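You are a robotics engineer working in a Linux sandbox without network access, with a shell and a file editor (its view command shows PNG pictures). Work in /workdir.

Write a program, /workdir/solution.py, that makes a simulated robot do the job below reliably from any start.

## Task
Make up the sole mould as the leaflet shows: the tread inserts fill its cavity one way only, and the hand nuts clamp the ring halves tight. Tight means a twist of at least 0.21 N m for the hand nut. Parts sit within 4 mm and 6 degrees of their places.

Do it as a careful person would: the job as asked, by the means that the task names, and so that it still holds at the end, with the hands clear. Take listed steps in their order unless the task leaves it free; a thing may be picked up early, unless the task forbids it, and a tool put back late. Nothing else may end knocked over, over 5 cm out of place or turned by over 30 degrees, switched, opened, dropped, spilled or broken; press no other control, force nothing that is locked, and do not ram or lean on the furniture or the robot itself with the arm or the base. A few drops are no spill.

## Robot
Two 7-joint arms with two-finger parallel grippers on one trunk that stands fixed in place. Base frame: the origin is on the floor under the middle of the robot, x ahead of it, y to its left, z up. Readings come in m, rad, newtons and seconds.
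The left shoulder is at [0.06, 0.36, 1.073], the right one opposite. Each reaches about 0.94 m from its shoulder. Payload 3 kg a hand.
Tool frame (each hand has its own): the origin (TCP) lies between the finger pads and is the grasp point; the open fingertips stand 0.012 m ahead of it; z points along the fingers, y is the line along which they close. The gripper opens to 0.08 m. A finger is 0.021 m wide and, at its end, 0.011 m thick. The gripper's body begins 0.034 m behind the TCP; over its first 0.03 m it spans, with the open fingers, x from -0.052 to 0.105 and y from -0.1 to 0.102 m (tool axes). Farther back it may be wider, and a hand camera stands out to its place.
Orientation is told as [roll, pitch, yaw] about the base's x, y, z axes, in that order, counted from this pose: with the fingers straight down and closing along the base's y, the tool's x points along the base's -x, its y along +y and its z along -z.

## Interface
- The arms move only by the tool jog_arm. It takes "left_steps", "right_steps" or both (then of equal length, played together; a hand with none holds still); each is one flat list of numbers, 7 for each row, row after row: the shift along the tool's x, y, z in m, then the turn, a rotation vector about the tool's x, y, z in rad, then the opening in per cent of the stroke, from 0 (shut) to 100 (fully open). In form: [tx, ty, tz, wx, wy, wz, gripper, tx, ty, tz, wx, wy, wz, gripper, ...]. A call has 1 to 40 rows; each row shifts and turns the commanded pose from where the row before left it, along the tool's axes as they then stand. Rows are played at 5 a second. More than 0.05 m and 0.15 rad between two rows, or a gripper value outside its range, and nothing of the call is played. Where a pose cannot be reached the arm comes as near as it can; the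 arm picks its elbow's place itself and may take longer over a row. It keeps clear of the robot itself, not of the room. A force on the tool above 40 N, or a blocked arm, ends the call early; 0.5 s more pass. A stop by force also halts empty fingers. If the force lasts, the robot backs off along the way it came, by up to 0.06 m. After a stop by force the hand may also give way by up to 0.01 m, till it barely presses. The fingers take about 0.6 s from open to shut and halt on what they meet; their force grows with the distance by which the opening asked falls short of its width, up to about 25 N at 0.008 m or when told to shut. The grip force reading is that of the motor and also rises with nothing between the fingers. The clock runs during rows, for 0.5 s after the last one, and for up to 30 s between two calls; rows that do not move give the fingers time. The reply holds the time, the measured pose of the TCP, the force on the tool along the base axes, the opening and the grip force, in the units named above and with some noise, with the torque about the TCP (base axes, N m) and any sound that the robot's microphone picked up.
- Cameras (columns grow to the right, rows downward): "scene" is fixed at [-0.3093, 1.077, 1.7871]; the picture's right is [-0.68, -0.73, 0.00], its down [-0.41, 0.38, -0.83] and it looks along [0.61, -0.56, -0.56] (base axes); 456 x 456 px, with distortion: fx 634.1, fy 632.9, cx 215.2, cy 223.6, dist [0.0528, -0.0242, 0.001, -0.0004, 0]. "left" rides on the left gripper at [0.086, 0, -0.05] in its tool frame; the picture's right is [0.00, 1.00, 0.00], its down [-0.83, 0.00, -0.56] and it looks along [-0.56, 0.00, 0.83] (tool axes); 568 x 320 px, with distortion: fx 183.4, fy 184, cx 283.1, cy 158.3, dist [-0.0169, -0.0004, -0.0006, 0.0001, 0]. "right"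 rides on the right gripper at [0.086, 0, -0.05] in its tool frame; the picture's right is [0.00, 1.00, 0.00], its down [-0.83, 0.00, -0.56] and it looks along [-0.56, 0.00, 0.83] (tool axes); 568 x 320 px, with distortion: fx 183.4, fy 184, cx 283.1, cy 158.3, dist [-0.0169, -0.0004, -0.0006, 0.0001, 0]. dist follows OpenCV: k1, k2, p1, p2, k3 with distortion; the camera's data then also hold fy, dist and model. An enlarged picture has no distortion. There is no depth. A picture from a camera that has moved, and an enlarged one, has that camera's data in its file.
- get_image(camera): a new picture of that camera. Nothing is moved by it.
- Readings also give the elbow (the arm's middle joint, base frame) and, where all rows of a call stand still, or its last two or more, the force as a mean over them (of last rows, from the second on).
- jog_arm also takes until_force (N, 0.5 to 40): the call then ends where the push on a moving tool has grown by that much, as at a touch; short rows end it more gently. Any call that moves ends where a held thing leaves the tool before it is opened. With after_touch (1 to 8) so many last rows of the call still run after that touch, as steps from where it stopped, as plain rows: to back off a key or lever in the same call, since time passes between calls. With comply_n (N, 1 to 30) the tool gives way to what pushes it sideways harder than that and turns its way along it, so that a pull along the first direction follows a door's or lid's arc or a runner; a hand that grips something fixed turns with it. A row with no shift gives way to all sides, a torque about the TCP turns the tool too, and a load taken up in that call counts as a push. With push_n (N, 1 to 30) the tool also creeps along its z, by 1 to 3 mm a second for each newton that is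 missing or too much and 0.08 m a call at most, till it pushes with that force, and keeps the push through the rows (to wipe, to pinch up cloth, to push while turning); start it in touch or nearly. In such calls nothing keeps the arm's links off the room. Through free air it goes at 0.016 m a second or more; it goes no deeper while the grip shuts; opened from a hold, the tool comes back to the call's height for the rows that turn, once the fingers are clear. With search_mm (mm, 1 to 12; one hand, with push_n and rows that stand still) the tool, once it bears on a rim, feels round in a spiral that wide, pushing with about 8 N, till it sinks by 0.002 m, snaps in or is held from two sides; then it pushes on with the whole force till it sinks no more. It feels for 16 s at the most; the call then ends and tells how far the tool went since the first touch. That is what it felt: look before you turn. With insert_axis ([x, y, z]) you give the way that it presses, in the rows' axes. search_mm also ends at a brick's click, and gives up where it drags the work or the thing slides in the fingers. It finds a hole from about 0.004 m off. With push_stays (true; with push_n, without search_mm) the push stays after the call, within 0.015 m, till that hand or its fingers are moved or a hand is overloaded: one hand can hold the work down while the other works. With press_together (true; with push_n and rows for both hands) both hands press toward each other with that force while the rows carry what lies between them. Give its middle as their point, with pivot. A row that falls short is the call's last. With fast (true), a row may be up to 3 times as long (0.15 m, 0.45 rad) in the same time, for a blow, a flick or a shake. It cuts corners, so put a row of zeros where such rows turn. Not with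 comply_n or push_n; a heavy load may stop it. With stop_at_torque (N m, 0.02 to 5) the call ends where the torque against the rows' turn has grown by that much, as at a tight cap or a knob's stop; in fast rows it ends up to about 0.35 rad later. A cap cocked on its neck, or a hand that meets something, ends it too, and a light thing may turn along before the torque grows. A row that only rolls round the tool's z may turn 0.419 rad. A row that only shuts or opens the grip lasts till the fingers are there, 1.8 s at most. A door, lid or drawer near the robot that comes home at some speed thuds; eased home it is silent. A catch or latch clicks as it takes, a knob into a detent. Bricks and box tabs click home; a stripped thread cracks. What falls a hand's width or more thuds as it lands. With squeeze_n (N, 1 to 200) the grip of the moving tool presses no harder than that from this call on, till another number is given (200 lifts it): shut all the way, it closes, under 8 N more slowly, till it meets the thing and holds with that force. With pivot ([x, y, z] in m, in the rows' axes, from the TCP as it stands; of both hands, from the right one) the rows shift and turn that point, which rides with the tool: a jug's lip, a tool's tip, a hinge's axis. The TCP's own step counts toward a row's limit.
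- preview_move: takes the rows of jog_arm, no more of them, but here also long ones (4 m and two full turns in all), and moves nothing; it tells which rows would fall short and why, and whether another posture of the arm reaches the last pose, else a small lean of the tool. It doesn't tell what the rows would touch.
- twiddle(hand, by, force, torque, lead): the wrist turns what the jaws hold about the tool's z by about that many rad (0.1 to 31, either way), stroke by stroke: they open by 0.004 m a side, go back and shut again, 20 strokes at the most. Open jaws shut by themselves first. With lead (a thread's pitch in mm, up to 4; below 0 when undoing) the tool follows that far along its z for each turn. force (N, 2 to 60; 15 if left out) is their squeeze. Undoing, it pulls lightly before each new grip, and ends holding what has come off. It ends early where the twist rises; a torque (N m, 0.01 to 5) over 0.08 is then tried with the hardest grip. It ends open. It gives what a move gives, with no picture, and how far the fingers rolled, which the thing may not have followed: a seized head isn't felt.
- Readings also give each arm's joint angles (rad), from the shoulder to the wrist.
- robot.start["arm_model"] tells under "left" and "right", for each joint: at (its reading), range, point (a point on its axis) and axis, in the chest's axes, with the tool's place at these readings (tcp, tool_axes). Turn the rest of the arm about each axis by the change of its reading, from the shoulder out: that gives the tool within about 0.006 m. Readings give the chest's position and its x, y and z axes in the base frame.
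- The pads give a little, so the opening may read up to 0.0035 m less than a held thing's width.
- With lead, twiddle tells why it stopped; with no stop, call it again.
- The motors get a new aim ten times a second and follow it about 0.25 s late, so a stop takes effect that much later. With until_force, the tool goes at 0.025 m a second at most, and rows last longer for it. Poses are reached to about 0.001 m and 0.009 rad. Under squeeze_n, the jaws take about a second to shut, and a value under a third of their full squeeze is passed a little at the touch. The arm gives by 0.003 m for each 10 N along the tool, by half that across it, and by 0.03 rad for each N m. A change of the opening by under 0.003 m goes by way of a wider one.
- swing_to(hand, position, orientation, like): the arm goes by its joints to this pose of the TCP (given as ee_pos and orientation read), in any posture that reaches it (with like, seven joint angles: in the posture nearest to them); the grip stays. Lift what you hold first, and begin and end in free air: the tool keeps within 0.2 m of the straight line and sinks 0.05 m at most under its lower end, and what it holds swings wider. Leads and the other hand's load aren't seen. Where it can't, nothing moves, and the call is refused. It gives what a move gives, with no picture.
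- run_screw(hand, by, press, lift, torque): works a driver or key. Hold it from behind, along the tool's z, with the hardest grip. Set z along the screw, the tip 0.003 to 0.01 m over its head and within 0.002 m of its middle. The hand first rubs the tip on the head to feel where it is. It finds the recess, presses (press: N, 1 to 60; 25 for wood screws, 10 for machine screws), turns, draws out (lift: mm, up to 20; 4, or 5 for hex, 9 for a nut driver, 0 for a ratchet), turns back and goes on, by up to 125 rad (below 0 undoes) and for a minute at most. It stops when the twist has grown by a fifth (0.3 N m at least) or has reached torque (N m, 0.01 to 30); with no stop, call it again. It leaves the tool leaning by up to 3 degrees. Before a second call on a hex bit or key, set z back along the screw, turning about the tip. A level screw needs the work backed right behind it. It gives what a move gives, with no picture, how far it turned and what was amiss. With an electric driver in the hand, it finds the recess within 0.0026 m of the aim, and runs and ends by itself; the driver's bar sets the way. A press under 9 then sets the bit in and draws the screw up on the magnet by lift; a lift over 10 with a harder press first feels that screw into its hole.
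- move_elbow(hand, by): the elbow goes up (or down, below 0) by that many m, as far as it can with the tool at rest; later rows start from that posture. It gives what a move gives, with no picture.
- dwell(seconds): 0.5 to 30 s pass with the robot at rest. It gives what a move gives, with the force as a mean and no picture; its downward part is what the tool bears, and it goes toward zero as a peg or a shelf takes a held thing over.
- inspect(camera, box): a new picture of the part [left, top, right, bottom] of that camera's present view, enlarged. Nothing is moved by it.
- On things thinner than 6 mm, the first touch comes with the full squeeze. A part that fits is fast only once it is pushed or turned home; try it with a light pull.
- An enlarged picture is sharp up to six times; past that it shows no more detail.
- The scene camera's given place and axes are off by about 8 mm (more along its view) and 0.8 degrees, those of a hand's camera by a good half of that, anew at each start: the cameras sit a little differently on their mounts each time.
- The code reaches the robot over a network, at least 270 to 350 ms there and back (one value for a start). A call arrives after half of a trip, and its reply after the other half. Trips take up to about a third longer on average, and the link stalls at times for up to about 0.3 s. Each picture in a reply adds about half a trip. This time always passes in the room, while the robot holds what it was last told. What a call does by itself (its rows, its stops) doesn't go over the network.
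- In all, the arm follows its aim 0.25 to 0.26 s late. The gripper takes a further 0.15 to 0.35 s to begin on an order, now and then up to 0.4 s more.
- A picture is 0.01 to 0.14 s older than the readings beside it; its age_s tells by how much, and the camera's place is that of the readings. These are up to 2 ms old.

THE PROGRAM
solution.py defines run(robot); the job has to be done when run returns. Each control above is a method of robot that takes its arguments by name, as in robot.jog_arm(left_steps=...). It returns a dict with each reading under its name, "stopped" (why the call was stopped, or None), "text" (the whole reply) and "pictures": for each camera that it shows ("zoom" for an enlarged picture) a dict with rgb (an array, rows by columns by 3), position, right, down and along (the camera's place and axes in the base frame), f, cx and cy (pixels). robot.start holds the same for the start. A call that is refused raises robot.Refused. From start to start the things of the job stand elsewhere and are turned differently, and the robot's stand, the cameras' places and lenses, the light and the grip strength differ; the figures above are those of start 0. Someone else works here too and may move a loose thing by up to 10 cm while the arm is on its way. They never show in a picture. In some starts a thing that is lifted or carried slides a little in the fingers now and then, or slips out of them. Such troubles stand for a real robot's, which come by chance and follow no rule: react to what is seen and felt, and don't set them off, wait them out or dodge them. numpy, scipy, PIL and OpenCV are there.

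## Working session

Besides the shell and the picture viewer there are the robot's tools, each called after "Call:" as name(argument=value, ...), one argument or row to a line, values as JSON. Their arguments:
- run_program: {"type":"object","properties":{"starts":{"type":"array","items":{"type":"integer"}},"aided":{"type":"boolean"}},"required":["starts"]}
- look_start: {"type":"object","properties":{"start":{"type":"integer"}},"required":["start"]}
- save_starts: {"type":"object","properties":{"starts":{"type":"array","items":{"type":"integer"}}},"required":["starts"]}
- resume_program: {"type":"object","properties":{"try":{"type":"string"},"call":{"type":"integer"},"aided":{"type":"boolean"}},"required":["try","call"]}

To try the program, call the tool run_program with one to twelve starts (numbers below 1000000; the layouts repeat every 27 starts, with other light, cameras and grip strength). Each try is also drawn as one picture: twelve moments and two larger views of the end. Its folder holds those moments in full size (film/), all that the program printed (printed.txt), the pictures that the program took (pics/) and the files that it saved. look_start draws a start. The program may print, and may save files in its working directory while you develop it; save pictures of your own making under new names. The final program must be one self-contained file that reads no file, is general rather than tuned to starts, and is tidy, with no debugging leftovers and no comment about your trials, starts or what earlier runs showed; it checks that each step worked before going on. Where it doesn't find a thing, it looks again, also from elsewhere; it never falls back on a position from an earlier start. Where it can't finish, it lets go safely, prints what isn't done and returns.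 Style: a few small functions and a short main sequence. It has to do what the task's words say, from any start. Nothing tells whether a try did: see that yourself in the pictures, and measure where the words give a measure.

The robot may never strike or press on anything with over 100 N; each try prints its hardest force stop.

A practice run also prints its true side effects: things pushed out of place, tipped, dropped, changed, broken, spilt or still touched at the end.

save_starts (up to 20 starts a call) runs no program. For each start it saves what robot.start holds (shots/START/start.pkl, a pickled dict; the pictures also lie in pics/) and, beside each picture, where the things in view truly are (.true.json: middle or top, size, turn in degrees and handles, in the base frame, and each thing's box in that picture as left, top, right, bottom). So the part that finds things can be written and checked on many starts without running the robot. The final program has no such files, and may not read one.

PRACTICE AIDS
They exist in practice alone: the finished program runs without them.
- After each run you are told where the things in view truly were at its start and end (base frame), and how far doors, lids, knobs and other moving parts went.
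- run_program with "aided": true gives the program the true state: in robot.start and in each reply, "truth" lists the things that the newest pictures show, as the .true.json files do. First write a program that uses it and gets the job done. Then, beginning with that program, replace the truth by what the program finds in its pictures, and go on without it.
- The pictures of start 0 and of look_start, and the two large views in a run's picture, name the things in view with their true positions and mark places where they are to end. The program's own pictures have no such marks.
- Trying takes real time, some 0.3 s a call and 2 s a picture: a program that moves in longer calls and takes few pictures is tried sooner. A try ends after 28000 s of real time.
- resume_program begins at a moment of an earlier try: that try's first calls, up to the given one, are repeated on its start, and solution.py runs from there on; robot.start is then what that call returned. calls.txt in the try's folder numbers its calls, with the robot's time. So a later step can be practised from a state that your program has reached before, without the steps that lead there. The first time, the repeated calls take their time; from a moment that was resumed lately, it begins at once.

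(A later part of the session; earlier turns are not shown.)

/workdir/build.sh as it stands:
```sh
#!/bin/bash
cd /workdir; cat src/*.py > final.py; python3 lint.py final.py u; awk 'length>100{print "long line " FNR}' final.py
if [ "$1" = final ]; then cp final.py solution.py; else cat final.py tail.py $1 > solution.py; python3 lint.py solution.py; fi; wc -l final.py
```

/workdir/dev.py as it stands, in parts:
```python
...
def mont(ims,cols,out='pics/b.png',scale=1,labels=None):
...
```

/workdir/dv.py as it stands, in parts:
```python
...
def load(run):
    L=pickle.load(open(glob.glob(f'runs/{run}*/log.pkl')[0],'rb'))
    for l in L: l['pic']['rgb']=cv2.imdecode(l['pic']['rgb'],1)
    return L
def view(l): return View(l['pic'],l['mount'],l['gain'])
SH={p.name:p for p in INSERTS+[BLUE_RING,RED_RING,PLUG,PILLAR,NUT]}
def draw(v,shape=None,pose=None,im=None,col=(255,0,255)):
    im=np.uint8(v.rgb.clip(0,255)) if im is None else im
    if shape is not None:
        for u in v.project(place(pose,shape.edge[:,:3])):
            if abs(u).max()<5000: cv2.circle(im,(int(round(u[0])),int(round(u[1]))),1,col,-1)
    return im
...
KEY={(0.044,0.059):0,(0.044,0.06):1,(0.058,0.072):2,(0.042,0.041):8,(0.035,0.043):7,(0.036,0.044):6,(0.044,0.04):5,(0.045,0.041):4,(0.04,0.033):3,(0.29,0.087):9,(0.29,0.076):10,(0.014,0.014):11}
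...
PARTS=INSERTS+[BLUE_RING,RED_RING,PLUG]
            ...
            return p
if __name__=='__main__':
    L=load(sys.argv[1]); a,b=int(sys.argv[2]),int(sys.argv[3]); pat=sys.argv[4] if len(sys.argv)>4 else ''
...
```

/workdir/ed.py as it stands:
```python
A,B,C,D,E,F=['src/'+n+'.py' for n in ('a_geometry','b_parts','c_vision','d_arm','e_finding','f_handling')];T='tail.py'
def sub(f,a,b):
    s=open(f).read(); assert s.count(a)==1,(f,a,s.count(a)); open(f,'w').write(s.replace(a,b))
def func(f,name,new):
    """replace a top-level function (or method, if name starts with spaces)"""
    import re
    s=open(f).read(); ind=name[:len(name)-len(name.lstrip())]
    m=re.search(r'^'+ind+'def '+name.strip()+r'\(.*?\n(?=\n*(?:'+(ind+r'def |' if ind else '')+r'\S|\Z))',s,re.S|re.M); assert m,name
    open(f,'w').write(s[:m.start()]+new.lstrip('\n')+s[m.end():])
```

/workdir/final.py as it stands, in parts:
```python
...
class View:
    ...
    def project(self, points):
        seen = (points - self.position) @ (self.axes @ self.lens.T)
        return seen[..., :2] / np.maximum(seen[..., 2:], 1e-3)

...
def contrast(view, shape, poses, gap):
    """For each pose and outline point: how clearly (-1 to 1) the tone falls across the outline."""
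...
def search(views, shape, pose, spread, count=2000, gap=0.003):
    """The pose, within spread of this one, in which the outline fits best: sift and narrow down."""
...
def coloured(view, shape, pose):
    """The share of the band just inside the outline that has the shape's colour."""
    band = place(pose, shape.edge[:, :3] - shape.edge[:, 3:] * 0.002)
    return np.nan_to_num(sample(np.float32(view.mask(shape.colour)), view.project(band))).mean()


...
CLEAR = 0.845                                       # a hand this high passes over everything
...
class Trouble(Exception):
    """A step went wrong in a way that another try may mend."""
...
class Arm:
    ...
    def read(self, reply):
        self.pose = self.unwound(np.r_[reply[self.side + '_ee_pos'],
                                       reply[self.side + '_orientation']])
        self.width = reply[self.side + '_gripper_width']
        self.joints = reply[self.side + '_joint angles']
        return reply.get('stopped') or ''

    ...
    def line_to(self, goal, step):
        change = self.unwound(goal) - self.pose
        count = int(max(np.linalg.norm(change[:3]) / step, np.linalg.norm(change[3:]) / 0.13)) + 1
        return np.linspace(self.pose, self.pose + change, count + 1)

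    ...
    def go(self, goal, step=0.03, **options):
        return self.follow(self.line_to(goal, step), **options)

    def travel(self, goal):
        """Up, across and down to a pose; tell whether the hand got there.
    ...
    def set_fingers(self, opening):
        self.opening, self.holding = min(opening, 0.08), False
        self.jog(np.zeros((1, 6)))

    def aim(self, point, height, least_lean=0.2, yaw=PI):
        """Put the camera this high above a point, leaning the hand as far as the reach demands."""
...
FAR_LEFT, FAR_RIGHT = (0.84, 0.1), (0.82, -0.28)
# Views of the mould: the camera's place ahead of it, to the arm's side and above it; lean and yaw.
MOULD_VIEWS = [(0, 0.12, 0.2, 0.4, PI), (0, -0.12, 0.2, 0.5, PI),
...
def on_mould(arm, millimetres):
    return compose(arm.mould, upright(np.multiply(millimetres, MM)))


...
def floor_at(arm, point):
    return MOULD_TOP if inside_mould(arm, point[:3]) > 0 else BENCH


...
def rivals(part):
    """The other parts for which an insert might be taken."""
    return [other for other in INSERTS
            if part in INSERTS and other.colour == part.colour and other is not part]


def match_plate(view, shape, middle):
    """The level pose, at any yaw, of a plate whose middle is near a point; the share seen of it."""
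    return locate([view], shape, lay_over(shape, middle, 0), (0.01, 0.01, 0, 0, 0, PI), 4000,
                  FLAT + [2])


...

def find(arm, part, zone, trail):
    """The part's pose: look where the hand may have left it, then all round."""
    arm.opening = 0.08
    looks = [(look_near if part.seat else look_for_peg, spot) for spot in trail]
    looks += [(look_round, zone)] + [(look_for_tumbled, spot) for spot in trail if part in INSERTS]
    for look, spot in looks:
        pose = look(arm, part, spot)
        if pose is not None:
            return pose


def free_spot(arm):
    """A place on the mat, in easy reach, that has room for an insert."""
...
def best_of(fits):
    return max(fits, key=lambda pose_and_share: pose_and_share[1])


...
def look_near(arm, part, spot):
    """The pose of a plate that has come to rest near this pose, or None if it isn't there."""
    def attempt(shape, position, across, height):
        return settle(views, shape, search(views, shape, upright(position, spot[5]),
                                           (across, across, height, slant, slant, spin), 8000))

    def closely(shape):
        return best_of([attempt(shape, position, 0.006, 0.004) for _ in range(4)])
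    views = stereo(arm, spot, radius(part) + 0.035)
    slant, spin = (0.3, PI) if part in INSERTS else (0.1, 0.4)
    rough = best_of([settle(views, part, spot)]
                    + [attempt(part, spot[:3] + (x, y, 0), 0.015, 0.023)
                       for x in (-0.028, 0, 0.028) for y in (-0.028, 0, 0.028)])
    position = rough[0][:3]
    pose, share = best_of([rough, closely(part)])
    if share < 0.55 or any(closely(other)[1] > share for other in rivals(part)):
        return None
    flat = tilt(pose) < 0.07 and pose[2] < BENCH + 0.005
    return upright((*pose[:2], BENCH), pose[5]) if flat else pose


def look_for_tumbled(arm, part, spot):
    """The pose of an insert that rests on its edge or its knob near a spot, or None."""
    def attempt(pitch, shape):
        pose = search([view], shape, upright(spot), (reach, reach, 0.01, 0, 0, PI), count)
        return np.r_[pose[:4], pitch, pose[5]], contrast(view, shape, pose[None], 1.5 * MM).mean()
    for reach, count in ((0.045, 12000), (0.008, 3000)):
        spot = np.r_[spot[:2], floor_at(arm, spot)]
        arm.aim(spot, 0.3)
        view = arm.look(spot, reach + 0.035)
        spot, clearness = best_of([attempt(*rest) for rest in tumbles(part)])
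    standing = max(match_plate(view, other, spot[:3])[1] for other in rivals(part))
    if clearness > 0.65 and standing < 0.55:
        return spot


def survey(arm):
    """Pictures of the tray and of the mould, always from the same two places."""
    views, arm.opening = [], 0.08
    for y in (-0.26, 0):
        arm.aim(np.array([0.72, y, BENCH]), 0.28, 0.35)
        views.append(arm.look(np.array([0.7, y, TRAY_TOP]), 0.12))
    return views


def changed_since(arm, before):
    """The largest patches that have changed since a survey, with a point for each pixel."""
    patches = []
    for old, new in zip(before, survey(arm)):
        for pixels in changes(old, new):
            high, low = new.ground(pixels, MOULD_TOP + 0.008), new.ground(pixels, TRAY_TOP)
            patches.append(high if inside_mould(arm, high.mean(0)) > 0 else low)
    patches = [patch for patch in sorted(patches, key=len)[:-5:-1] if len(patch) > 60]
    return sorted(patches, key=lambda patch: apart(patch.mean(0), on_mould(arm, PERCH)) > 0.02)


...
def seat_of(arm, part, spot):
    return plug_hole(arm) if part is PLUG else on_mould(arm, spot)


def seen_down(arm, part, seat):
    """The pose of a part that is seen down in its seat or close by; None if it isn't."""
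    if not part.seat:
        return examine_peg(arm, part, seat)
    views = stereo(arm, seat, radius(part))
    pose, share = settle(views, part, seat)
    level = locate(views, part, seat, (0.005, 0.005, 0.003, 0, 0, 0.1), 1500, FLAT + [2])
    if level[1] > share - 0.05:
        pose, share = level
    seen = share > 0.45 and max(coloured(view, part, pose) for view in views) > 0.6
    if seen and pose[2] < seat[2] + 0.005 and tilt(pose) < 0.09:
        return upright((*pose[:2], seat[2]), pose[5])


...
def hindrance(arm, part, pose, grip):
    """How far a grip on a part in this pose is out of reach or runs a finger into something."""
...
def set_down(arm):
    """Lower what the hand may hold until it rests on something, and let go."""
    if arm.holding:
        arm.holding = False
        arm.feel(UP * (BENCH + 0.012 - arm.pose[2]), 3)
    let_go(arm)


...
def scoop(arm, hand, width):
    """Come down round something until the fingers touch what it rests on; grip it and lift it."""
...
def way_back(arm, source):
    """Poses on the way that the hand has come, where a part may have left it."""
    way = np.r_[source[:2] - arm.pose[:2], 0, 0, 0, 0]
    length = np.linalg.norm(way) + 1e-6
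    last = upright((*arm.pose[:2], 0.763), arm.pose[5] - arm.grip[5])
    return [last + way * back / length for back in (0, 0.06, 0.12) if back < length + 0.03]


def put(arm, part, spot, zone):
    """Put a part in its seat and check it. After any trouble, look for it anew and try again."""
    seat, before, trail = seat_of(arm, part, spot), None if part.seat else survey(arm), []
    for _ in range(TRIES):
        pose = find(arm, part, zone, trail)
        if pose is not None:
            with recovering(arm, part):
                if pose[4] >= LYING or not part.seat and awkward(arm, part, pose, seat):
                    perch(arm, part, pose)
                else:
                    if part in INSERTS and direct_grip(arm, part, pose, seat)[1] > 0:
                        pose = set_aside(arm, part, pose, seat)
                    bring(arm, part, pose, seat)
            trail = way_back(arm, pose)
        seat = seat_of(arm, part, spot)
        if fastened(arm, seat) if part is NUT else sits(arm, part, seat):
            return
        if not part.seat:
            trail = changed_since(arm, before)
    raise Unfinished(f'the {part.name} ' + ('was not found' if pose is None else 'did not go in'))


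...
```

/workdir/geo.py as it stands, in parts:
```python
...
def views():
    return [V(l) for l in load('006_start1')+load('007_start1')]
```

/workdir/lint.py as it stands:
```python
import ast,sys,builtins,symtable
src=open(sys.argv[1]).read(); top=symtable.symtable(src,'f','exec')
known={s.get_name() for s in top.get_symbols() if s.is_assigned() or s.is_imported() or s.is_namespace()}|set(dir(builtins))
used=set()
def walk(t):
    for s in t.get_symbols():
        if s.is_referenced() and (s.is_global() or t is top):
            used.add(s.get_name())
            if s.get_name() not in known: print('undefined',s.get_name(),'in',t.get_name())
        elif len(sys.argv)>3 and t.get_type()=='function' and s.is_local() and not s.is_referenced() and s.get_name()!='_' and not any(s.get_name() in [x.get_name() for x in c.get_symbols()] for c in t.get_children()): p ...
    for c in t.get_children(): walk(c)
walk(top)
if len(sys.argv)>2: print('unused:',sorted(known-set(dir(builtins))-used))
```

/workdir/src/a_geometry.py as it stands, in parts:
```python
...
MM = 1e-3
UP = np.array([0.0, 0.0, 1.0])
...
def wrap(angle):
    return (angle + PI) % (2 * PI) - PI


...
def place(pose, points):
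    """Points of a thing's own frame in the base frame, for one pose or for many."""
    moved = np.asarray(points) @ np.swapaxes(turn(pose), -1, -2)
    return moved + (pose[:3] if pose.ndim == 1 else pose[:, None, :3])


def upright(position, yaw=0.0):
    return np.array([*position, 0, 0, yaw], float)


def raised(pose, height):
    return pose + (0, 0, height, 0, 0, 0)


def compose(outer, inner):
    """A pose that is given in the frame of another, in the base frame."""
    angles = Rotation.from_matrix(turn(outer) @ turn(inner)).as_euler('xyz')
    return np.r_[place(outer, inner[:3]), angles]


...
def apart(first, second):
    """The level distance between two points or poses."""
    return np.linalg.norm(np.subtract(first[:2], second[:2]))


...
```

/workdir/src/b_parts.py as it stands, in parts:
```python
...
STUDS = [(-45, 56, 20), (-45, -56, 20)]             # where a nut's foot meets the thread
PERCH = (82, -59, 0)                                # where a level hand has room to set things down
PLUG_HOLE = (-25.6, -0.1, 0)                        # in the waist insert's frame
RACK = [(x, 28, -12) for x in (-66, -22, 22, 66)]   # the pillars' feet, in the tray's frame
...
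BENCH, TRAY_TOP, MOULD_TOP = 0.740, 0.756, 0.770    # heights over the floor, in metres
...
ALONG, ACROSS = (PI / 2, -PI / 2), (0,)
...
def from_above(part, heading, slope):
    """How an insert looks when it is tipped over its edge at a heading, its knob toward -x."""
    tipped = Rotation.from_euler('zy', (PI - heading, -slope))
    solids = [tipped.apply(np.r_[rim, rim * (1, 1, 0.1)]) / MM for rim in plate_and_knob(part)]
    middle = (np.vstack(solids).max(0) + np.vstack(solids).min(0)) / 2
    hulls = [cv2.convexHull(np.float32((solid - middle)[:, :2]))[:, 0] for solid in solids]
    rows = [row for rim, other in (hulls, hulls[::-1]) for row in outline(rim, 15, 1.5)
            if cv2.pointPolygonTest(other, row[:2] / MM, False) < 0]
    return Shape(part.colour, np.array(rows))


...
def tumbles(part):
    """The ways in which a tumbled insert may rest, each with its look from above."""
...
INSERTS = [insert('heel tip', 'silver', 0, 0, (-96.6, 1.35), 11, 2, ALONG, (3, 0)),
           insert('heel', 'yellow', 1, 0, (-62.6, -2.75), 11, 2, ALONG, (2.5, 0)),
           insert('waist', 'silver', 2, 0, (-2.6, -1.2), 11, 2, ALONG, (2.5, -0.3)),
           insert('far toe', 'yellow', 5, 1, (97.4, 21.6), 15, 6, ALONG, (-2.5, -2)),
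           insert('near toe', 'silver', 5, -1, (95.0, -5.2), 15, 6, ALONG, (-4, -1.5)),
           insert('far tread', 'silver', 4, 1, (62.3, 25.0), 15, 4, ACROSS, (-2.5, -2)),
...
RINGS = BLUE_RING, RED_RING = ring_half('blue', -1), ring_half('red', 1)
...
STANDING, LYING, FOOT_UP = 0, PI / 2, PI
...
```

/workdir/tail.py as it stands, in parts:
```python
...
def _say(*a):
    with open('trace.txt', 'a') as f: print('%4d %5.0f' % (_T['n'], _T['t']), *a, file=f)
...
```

```bash
cd /workdir; cp -r src old/src_037; cat > /tmp/e.py <<'EOF'
from ed import *
sub(B, '''PERCH = (82, -59, 0)                                # where a level hand has room to set things down
''', '''PERCH = dict(left=(-128, -47, 0), right=(82, -59, 0))   # where a level hand can set things down
''')
sub(B, 'its knob toward -x."""\n    tipped = Rotation.from_euler(\'zy\', (PI - heading, -slope))', 'its knob toward x."""\n    tipped = Rotation.from_euler(\'zy\', (-heading, slope))')
func(E, 'find', '''def find(arm, part, zone, trail):
    """The part's pose: look where the hand may have left it, then all round."""
    arm.opening = 0.08
    if part in INSERTS:
        trail = [upright((*patch.mean(0)[:2], DROPPED)) for patch in trail]
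    looks = [(look_near if part.seat else look_for_peg, spot) for spot in trail]
    looks += [(look_round, zone)] + [(look_for_tumbled, spot) for spot in trail if part in INSERTS]
    for look, spot in looks:
        pose = look(arm, part, spot)
        if pose is not None:
            return pose
''')
sub(E, '''# Views of the mould''', '''SURVEYS = dict(left=[(0.76, 0.32, 0.19), (0.7, 0, 0.12)],       # middle and size of each picture
               right=[(0.7, -0.26, 0.12), (0.7, 0, 0.12)])
DROPPED = 0.763                                     # about the height at which a dropped plate lies
# Views of the mould''')
sub(E, '''    slant, spin = (0.3, PI) if part in INSERTS else (0.1, 0.4)
''', '''    slant, spin, step = (0.35, PI, 0.008) if part in INSERTS else (0.1, 0.4, 0.028)
''')
sub(E, "for x in (-0.028, 0, 0.028) for y in (-0.028, 0, 0.028)])", "for x in (-step, 0, step) for y in (-step, 0, step)])")
sub(E, "((0.045, 12000), (0.008, 3000))", "((0.022, 6000), (0.006, 3000))")
sub(E, "if clearness > 0.65 and standing < 0.55:", "if clearness > 0.5 and standing < 0.55:")
func(E, 'survey', '''def survey(arm):
    """Pictures of the arm's side and of the mould, always from the same two places."""
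    views, arm.opening = [], 0.08
    for x, y, size in SURVEYS[arm.side]:
        arm.aim(np.array([0.72, y, BENCH]), 0.28, 0.35)
        views.append(arm.look(np.array([x, y, TRAY_TOP]), size))
    return views
''')
sub(E, '''    return sorted(patches, key=lambda patch: apart(patch.mean(0), on_mould(arm, PERCH)) > 0.02)
''', '''    perched = on_mould(arm, PERCH[arm.side])
    return sorted(patches, key=lambda patch: apart(patch.mean(0), perched) > 0.02)
''')
func(F, 'perch', '''def stances(part, lying):
    """Ways to stand over a fallen part: the hand's place and yaw, and the width that it grips."""
    across = min(np.ptp(part.edge[:, :2], axis=0).max() + 0.006, 0.07) if part.seat else part.width
    if part.seat or not lying:
        return [(0, 0, yaw, across) for yaw in (0, PI) + ALONG * (not lying)]
    length = part.edge[0, 2]
    return ([(way * off, 0, yaw, across) for off in (0.008, length / 2 + 0.002)
             for yaw in (0, PI) for way in (1, -1)]
            + [(0, way * 0.008, yaw, length) for yaw in ALONG for way in (1, -1)])


def perch(arm, part, pose):
    """Move a part that can't be taken as it is to the mould's near edge.

    One that has fallen is tipped by a quarter turn on the way, if the grip allows it.
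    """
    def endwise(grip):
        return abs(np.sin(grip[5])) > 0.5

    def tips(grip):
        return pose[4] and grip[4] < 0 and (not lying or grip[5] == PI and grip[0] >= 0)

    def cost(grip, width):
        hindered = hindrance(arm, part._replace(width=width), level, grip)
        unusual = abs(grip[4]) + 0.5 * endwise(grip) + 100 * abs(grip[0])
        return 1000 * hindered + unusual - 2 * bool(tips(grip))
    lying, level = pose[4] == LYING, upright((*pose[:2], floor_at(arm, pose)), pose[5])
    grip, width = min(((np.array([x, y, 0.014, 0, lean, yaw]), width)
                       for x, y, yaw, width in stances(part, lying)
                       for lean in (-0.2, 0, 0.3, 0.6)), key=lambda each: cost(*each))
    scoop(arm, compose(level, grip), width)
    spot = on_mould(arm, PERCH[arm.side])[:3] + UP * 0.086
    if tips(grip):
        arm.travel(np.r_[spot + UP * 0.014, 0, grip[4] + PI / 2, PI])
    else:
        arm.travel(compose(upright(spot, (PI / 2 if endwise(grip) else PI) - grip[5]), grip))
    arm.go(raised(arm.pose, -0.04), 0.01)
    set_down(arm)
''')
sub(F, '''    """Poses on the way that the hand has come, where a part may have left it."""''', '''    """Poses on the way that the hand has come, where a ring half may have left it."""''')
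sub(F, "0.763), arm.pose[5] - arm.grip[5])", "DROPPED), arm.pose[5] - arm.grip[5])")
sub(F, "seat_of(arm, part, spot), None if part.seat else survey(arm), []", "seat_of(arm, part, spot), None if part in RINGS else survey(arm), []")
sub(F, '''        if not part.seat:
            trail = changed_since(arm, before)''', '''        if before:
            trail = changed_since(arm, before)''')
EOF
python3 /tmp/e.py; ./build.sh; cat > /tmp/t.py <<'EOF'
exec(open('dv.py').read().split("if __name__")[0])
# offline: tumbled templates on logged pictures, starting from near the true place
rng=np.random.default_rng(0); seen=set()
for run in ['037_start0','037_start1','037_start4','037_start5','037_start6']:
    L=load(run)
    for l in L:
        if 'look_for_tumbled' not in l['tag']: continue
        name=l['tag'].split(':')[-1]; part=SH[name]; i=PARTS.index(part) if False else [p.name for p in PARTS].index(name)
        t=[t for t in l['truth'] or [] if KEY.get(tuple(t['size'][:2]))==i]
        if not t or t[0]['tilt']<60: continue
        t=t[0]; v=view(l); c=np.array(t['centre']); u=v.project(c[None])[0]
        if np.linalg.norm(v.position[:2]-c[:2])>0.04: continue
        key=(run,name,t['tilt']//10,round(c[0],2),round(c[1],2))
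        if key in seen: continue
        seen.add(key)
        spot=np.r_[c[:2]+rng.uniform(-.008,.008,2),0.77 if c[2]>0.765 else 0.74]
        res=[]
        for pitch,shape in tumbles(part):
            p=search([v],shape,upright(spot),(0.015,0.015,0.01,0,0,PI),4000); res.append((contrast(v,shape,p[None],1.5*MM).mean(),pitch,p,shape))
        q,pitch,p,shape=max(res,key=lambda r:r[0])
        st=max(match_plate(v,o,p[:3])[1] for o in rivals(part))
        print(run[4:],l['n'],name[:9],'true tilt',t['tilt'],'yaw',t['yaw'],'| q %.2f st %.2f pitch %d yaw %d off %.0f'%(q,st,np.degrees(pitch),np.degrees(p[5]),apart(p,c)*1e3),'col %.2f'%coloured(v,shape,p),flush=True)
        im=draw(v,shape,p); a,b=v.project(place(p,np.array([[0,0,.015],[.03,0,.015]]))).astype(int); cv2.arrowedLine(im,tuple(a),tuple(b),(255,0,0),2)
        x0=int(np.clip(u[0]-110,0,im.shape[1]-220)); y0=int(np.clip(u[1]-110,0,im.shape[0]-220)); globals().setdefault('IM',[]).append(im[y0:y0+220,x0:x0+220]); globals().setdefault('LB',[]).append('%s %d %.2f'%(name[:8],t['tilt'],q))
mont(IM[:30],6,scale=1,labels=LB[:30])
EOF
time python3 /tmp/t.py
```

```text
unused: ['run']
1306 final.py
start0 289 far toe i true tilt 117 yaw -159.0 | q 0.67 st 0.20 pitch 90 yaw -142 off 4 col 0.99
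start0 345 far toe i true tilt 146 yaw 174.0 | q 0.84 st 0.27 pitch 90 yaw -177 off 3 col 1.00
start0 746 far tread true tilt 136 yaw 175.0 | q 0.73 st 0.30 pitch 90 yaw 84 off 8 col 0.37
start4 607 far tread true tilt 180 yaw 123.0 | q 0.99 st 0.42 pitch 180 yaw -57 off 0 col 1.00
start4 663 far tread true tilt 90 yaw 91.0 | q 0.88 st 0.23 pitch 90 yaw 0 off 3 col 1.00
start4 708 far tread true tilt 180 yaw -84.0 | q 1.00 st 0.43 pitch 180 yaw 95 off 2 col 1.00
start4 799 far tread true tilt 180 yaw -4.0 | q 1.00 st 0.42 pitch 180 yaw 175 off 1 col 1.00
start4 936 far tread true tilt 90 yaw 88.0 | q 0.84 st 0.23 pitch 90 yaw 0 off 0 col 0.98
start5 144 heel tip  true tilt 150 yaw -28.0 | q 0.99 st 0.27 pitch 90 yaw -27 off 3 col 1.00
start5 208 heel tip  true tilt 90 yaw 91.0 | q 0.90 st 0.32 pitch 90 yaw -178 off 2 col 1.00
start5 264 heel tip  true tilt 180 yaw 166.0 | q 1.00 st 0.26 pitch 180 yaw -14 off 0 col 1.00
start5 317 heel tip  true tilt 90 yaw 90.0 | q 0.62 st 0.38 pitch 90 yaw -1 off 5 col 0.98
start5 822 near toe  true tilt 96 yaw 24.0 | q 0.74 st 0.22 pitch 90 yaw -68 off 4 col 0.82
start5 865 near toe  true tilt 115 yaw 46.0 | q 0.90 st 0.30 pitch 90 yaw 117 off 27 col 0.06
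start5 1199 far tread true tilt 136 yaw -116.0 | q 0.93 st 0.33 pitch 90 yaw 152 off 4 col 0.43
start6 326 far toe i true tilt 180 yaw 29.0 | q 0.92 st 0.36 pitch 180 yaw -150 off 2 col 1.00
start6 382 far toe i true tilt 90 yaw -89.0 | q 0.57 st 0.26 pitch 90 yaw 1 off 5 col 0.61
start6 568 far toe i true tilt 125 yaw -96.0 | q 0.73 st 0.41 pitch 90 yaw 165 off 22 col 0.00
start6 1112 near ball true tilt 134 yaw 46.0 | q 0.70 st 0.32 pitch 90 yaw 45 off 5 col 0.41
real	1m46.615s
user	1m40.488s
sys	0m5.258s
```

View /workdir/pics/b.png

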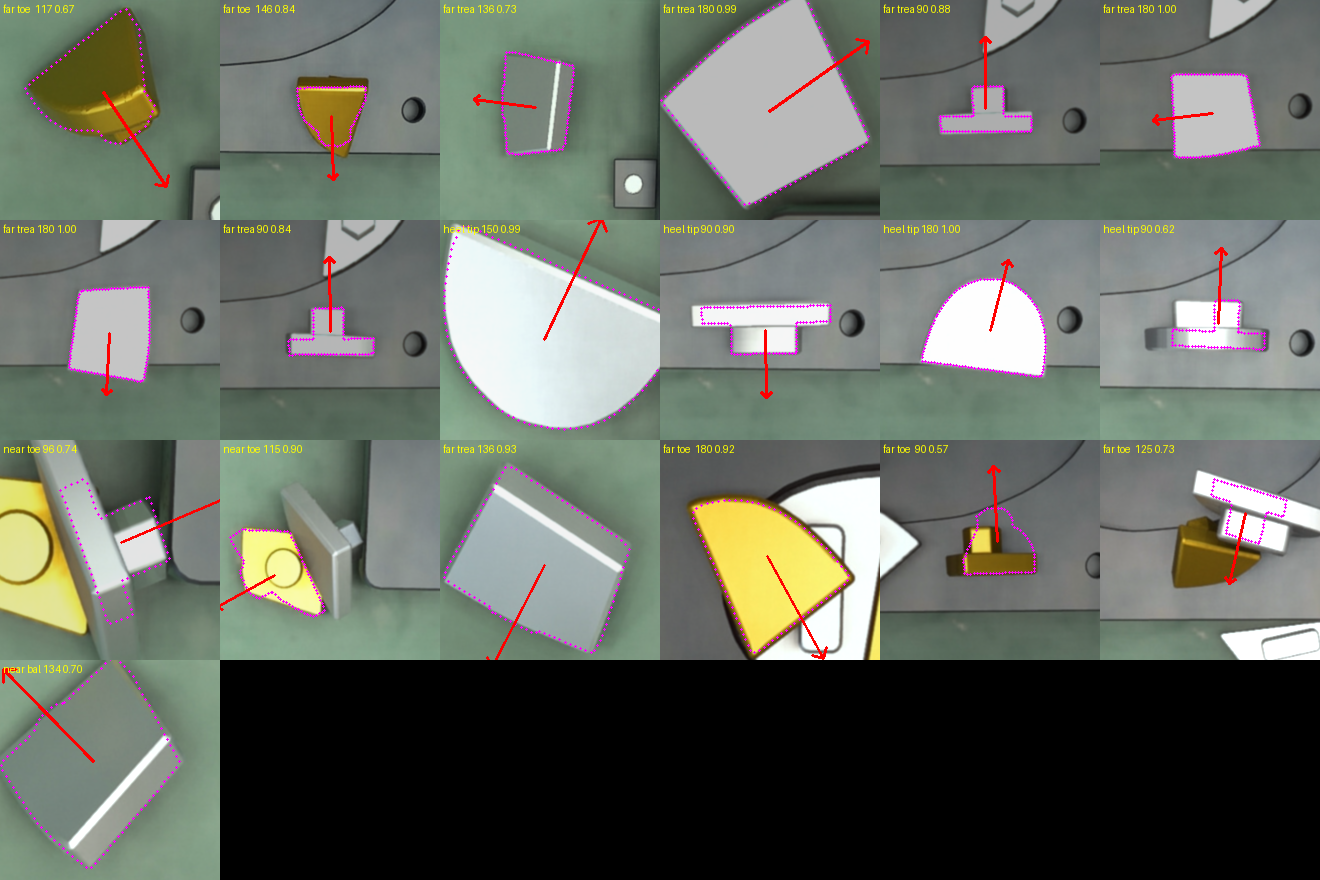

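```bash
cd /workdir; cat > /tmp/e.py <<'EOF'
from ed import *
func(E, 'look_for_tumbled', '''def perched(arm, point):
    return apart(point, on_mould(arm, PERCH[arm.side])) < 0.022


def look_for_tumbled(arm, part, spot):
    """The pose of an insert that rests on its edge or its knob near a spot, or None.

    Which way it leans is hard to see, so on the perch it is taken to lean away from the robot:
    tipped the same way each time, it comes upright.
    """
    def attempt(pitch, shape):
        pose = search([view], shape, upright(spot), (reach, reach, 0.01, 0, 0, PI), count)
        clearness = contrast(view, shape, pose[None], 1.5 * MM).mean()
        yaw = wrap(2 * pose[5]) / 2 if perched(arm, pose) else pose[5]
        return np.r_[pose[:4], pitch, yaw], clearness * (coloured(view, shape, pose) > 0.2)
    for reach, count in ((0.022, 6000), (0.006, 3000)):
        spot = np.r_[spot[:2], floor_at(arm, spot)]
        arm.aim(spot, 0.3)
        view = arm.look(spot, reach + 0.04)
        spot, clearness = best_of([attempt(*rest) for rest in tumbles(part)])
    standing = max(match_plate(view, other, spot[:3])[1] for other in rivals(part))
    if clearness > 0.45 and standing < 0.55:
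        return spot
''')
sub(E, '''    perched = on_mould(arm, PERCH[arm.side])
    return sorted(patches, key=lambda patch: apart(patch.mean(0), perched) > 0.02)
''', '''    return sorted(patches, key=lambda patch: not perched(arm, patch.mean(0)))
''')
sub(F, '''        arm.travel(compose(upright(spot, (PI / 2 if endwise(grip) else PI) - grip[5]), grip))
''', '''        yaw = 0 if part.seat else (PI / 2 if endwise(grip) else PI) - grip[5]
        arm.travel(compose(upright(spot, yaw), grip))
''')
EOF
python3 /tmp/e.py
cat > x8.py <<'EOF'

# forced tumbles of the inserts
_dropped = {}
_lower2 = lower
_leaflet = leaflet
TRIES = 8
def leaflet(left, right): return _leaflet(left, right)[:9]
def lower(arm, part, seat):
    k = int(abs(arm.mount[3]) * 1e7)
    if part.name in _dropped or part in INSERTS[:3] or len(_dropped) >= 4 or abs(seat[1]) > 0.15 or not arm.holding or [p.name for p in INSERTS].index(part.name) % 3 == k % 3: return _lower2(arm, part, seat)
    _dropped[part.name] = 1
    rng = np.random.default_rng(k + len(_dropped))
    arm.go(raised(arm.pose, CLEAR - arm.pose[2]))
    goal = compose(seat, arm.grip); goal[2] = CLEAR
    path = arm.line_to(goal, 0.01); y = rng.uniform(0.05, 0.3); n = np.abs(path[:, 1] - y).argmin(); at = path[n].copy()
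    at[0] = np.clip(at[0], 0.66, 0.74); at[2] = 0.835; at[4] = rng.uniform(1.2, 1.35); at[5] = -rng.uniform(2.0, 3.6)
    arm.travel(at); arm.set_fingers(part.width + 0.012)
    arm.go(np.r_[arm.pose[:2], 0.86, 0, 0, -PI / 2]); arm.go(arm.pose + (0, -rng.uniform(0.03, 0.11), 0, 0, 0, 0))
    _say('FORCED DROP', part.name, at[:3] * 1e3)
    raise Trouble('it slipped out of the fingers (forced)')
EOF
./build.sh x8.py
```

```text
unused: ['run']
1316 final.py
```

Call:
run_program(
  starts=[0,1,4],
  aided=true,
)

```text
start 0: the program ran to its end; ended at 2878 s after 1225 calls; force stops 1, the hardest at 40 N; side effects: none; picture: runs/038_start0/film.png
truly, at the start (base frame, m): heel tip insert middle [0.723, 0.326, 0.75], turned 70.0 degrees; heel insert middle [0.836, 0.246, 0.75], turned -92.0 degrees; waist insert middle [0.63, 0.423, 0.75], turned -62.0 degrees; size plug middle [0.638, -0.312, 0.767], turned -89.0 degrees; ball insert middle [0.883, 0.42, 0.75], turned -22.0 degrees; ball insert middle [0.616, 0.189, 0.75], turned -26.0 degrees; tread insert middle [0.731, 0.419, 0.75], turned -89.0 degrees; tread insert middle [0.88, 0.341, 0.75], turned 128.0 degrees; toe insert middle [0.637, 0.267, 0.75], turned -120.0 degrees; toe insert middle [0.761, 0.198, 0.75], turned -126.0 degrees; guide pillar middle [0.698, -0.249, 0.763], turned -90.0 degrees; guide pillar middle [0.698, -0.293, 0.763], turned -90.0 degrees; guide pillar middle [0.698, -0.337, 0.763], turned -90.0 degrees; guide pillar middle [0.698, -0.381, 0.763], turned -90.0 degrees; ring half middle [0.889, 0.039, 0.755], turned -89.0 degrees; ring half middle [0.824, -0.286, 0.755], turned -93.0 degrees
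truly, at the end (base frame, m): heel tip insert middle [0.691, 0.1, 0.77], turned -91.0 degrees; heel insert middle [0.69, 0.062, 0.77], turned -90.0 degrees; waist insert middle [0.69, 0.019, 0.77], turned -90.0 degrees; size plug middle [0.638, -0.312, 0.767], turned -89.0 degrees; ball insert middle [0.673, -0.026, 0.77], turned -90.0 degrees; ball insert middle [0.712, -0.025, 0.77], turned -90.0 degrees; tread insert middle [0.676, -0.064, 0.77], turned -90.0 degrees; tread insert middle [0.714, -0.062, 0.77], turned -90.0 degrees; toe insert middle [0.682, -0.1, 0.77], turned -89.0 degrees; toe insert middle [0.715, -0.101, 0.77], turned -90.0 degrees; guide pillar middle [0.698, -0.249, 0.763], turned -90.0 degrees; guide pillar middle [0.698, -0.293, 0.763], turned -90.0 degrees; guide pillar middle [0.698, -0.337, 0.763], turned -90.0 degrees; guide pillar middle [0.698, -0.381, 0.763], turned -90.0 degrees; ring half middle [0.889, 0.039, 0.755], turned -89.0 degrees; ring half middle [0.824, -0.286, 0.755], turned -93.0 degrees
far toe insert: it slipped out of the fingers (forced)
far toe insert: the fingers did not close on it
far tread insert: it slipped out of the fingers (forced)
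near tread insert: it slipped out of the fingers (forced)
near tread insert: the fingers did not close on it
near ball insert: stopped in row 1 (left hand): the force on the tool passed its limit at 40 N (the readings are from after the stop); the commanded pose is now the measured one

start 1: the program ran to its end; ended at 2258 s after 954 calls; force stops 0; side effects: none; picture: runs/038_start1/film.png
truly, at the start (base frame, m): heel tip insert middle [0.722, 0.331, 0.75], turned 72.0 degrees; heel insert middle [0.843, 0.251, 0.75], turned -58.0 degrees; waist insert middle [0.634, 0.417, 0.75], turned -77.0 degrees; size plug middle [0.645, -0.32, 0.767], turned -83.0 degrees; ball insert middle [0.931, 0.32, 0.75], turned 28.0 degrees; ball insert middle [0.648, 0.25, 0.75], turned -35.0 degrees; tread insert middle [0.739, 0.42, 0.75], turned -116.0 degrees; tread insert middle [0.833, 0.336, 0.75], turned 157.0 degrees; toe insert middle [0.61, 0.324, 0.75], turned -126.0 degrees; toe insert middle [0.755, 0.238, 0.75], turned -88.0 degrees; guide pillar middle [0.698, -0.249, 0.763], turned -90.0 degrees; guide pillar middle [0.698, -0.293, 0.763], turned -90.0 degrees; guide pillar middle [0.698, -0.337, 0.763], turned -90.0 degrees; guide pillar middle [0.698, -0.381, 0.763], turned -90.0 degrees; ring half middle [0.892, 0.049, 0.755], turned -76.0 degrees; ring half middle [0.912, -0.276, 0.755], turned -80.0 degrees
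truly, at the end (base frame, m): heel tip insert middle [0.689, 0.098, 0.77], turned -90.0 degrees; heel insert middle [0.69, 0.062, 0.77], turned -90.0 degrees; waist insert middle [0.69, 0.018, 0.77], turned -90.0 degrees; size plug middle [0.645, -0.32, 0.767], turned -83.0 degrees; ball insert middle [0.671, -0.028, 0.77], turned -89.0 degrees; ball insert middle [0.711, -0.028, 0.77], turned -91.0 degrees; tread insert middle [0.675, -0.064, 0.77], turned -89.0 degrees; tread insert middle [0.714, -0.064, 0.77], turned -91.0 degrees; toe insert middle [0.681, -0.1, 0.77], turned -90.0 degrees; toe insert middle [0.714, -0.102, 0.77], turned -90.0 degrees; guide pillar middle [0.698, -0.249, 0.763], turned -90.0 degrees; guide pillar middle [0.698, -0.293, 0.763], turned -90.0 degrees; guide pillar middle [0.698, -0.337, 0.763], turned -90.0 degrees; guide pillar middle [0.698, -0.381, 0.763], turned -90.0 degrees; ring half middle [0.892, 0.049, 0.755], turned -76.0 degrees; ring half middle [0.912, -0.276, 0.755], turned -80.0 degrees
far toe insert: it slipped out of the fingers (forced)
far toe insert: it slipped out of the fingers
near toe insert: it slipped out of the fingers (forced)
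near toe insert: the fingers came down on something
near tread insert: it slipped out of the fingers (forced)
near tread insert: the fingers did not close on it
far ball insert: it slipped out of the fingers (forced)

start 4: the program ran to its end; ended at 3126 s after 1229 calls; force stops 0; side effects: none; picture: runs/038_start4/film.png
truly, at the start (base frame, m): heel tip insert middle [0.717, 0.328, 0.75], turned 90.0 degrees; heel insert middle [0.833, 0.239, 0.75], turned -75.0 degrees; waist insert middle [0.658, 0.418, 0.75], turned -65.0 degrees; size plug middle [0.662, -0.328, 0.767], turned -88.0 degrees; ball insert middle [0.877, 0.384, 0.75], turned 23.0 degrees; ball insert middle [0.609, 0.195, 0.75], turned -39.0 degrees; tread insert middle [0.745, 0.391, 0.75], turned -90.0 degrees; tread insert middle [0.798, 0.322, 0.75], turned 155.0 degrees; toe insert middle [0.64, 0.305, 0.75], turned -132.0 degrees; toe insert middle [0.758, 0.254, 0.75], turned -98.0 degrees; guide pillar middle [0.698, -0.249, 0.763], turned -90.0 degrees; guide pillar middle [0.698, -0.293, 0.763], turned -90.0 degrees; guide pillar middle [0.698, -0.337, 0.763], turned -90.0 degrees; guide pillar middle [0.698, -0.381, 0.763], turned -90.0 degrees; ring half middle [0.891, 0.035, 0.755], turned -98.0 degrees; ring half middle [0.871, -0.294, 0.755], turned -101.0 degrees
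truly, at the end (base frame, m): heel tip insert middle [0.69, 0.1, 0.77], turned -91.0 degrees; heel insert middle [0.689, 0.064, 0.77], turned -91.0 degrees; waist insert middle [0.69, 0.02, 0.77], turned -91.0 degrees; size plug middle [0.662, -0.328, 0.767], turned -88.0 degrees; ball insert middle [0.671, -0.025, 0.77], turned -91.0 degrees; ball insert middle [0.711, -0.025, 0.77], turned -90.0 degrees; tread insert middle [0.674, -0.061, 0.77], turned -91.0 degrees; tread insert middle [0.714, -0.062, 0.77], turned -90.0 degrees; toe insert middle [0.682, -0.099, 0.77], turned -90.0 degrees; toe insert middle [0.715, -0.102, 0.77], turned -90.0 degrees; guide pillar middle [0.698, -0.249, 0.763], turned -90.0 degrees; guide pillar middle [0.698, -0.293, 0.763], turned -90.0 degrees; guide pillar middle [0.698, -0.337, 0.763], turned -90.0 degrees; guide pillar middle [0.698, -0.381, 0.763], turned -90.0 degrees; ring half middle [0.891, 0.035, 0.755], turned -98.0 degrees; ring half middle [0.871, -0.294, 0.755], turned -101.0 degrees
far toe insert: it is no longer where it was seen
far toe insert: the fingers came down on something
SKIPPED the far toe insert did not go in
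near toe insert: it slipped out of the fingers (forced)
near toe insert: the fingers did not close on it
near toe insert: the fingers did not close on it
far tread insert: it slipped out of the fingers (forced)
far ball insert: it slipped out of the fingers (forced)
near ball insert: it slipped out of the fingers (forced)
```

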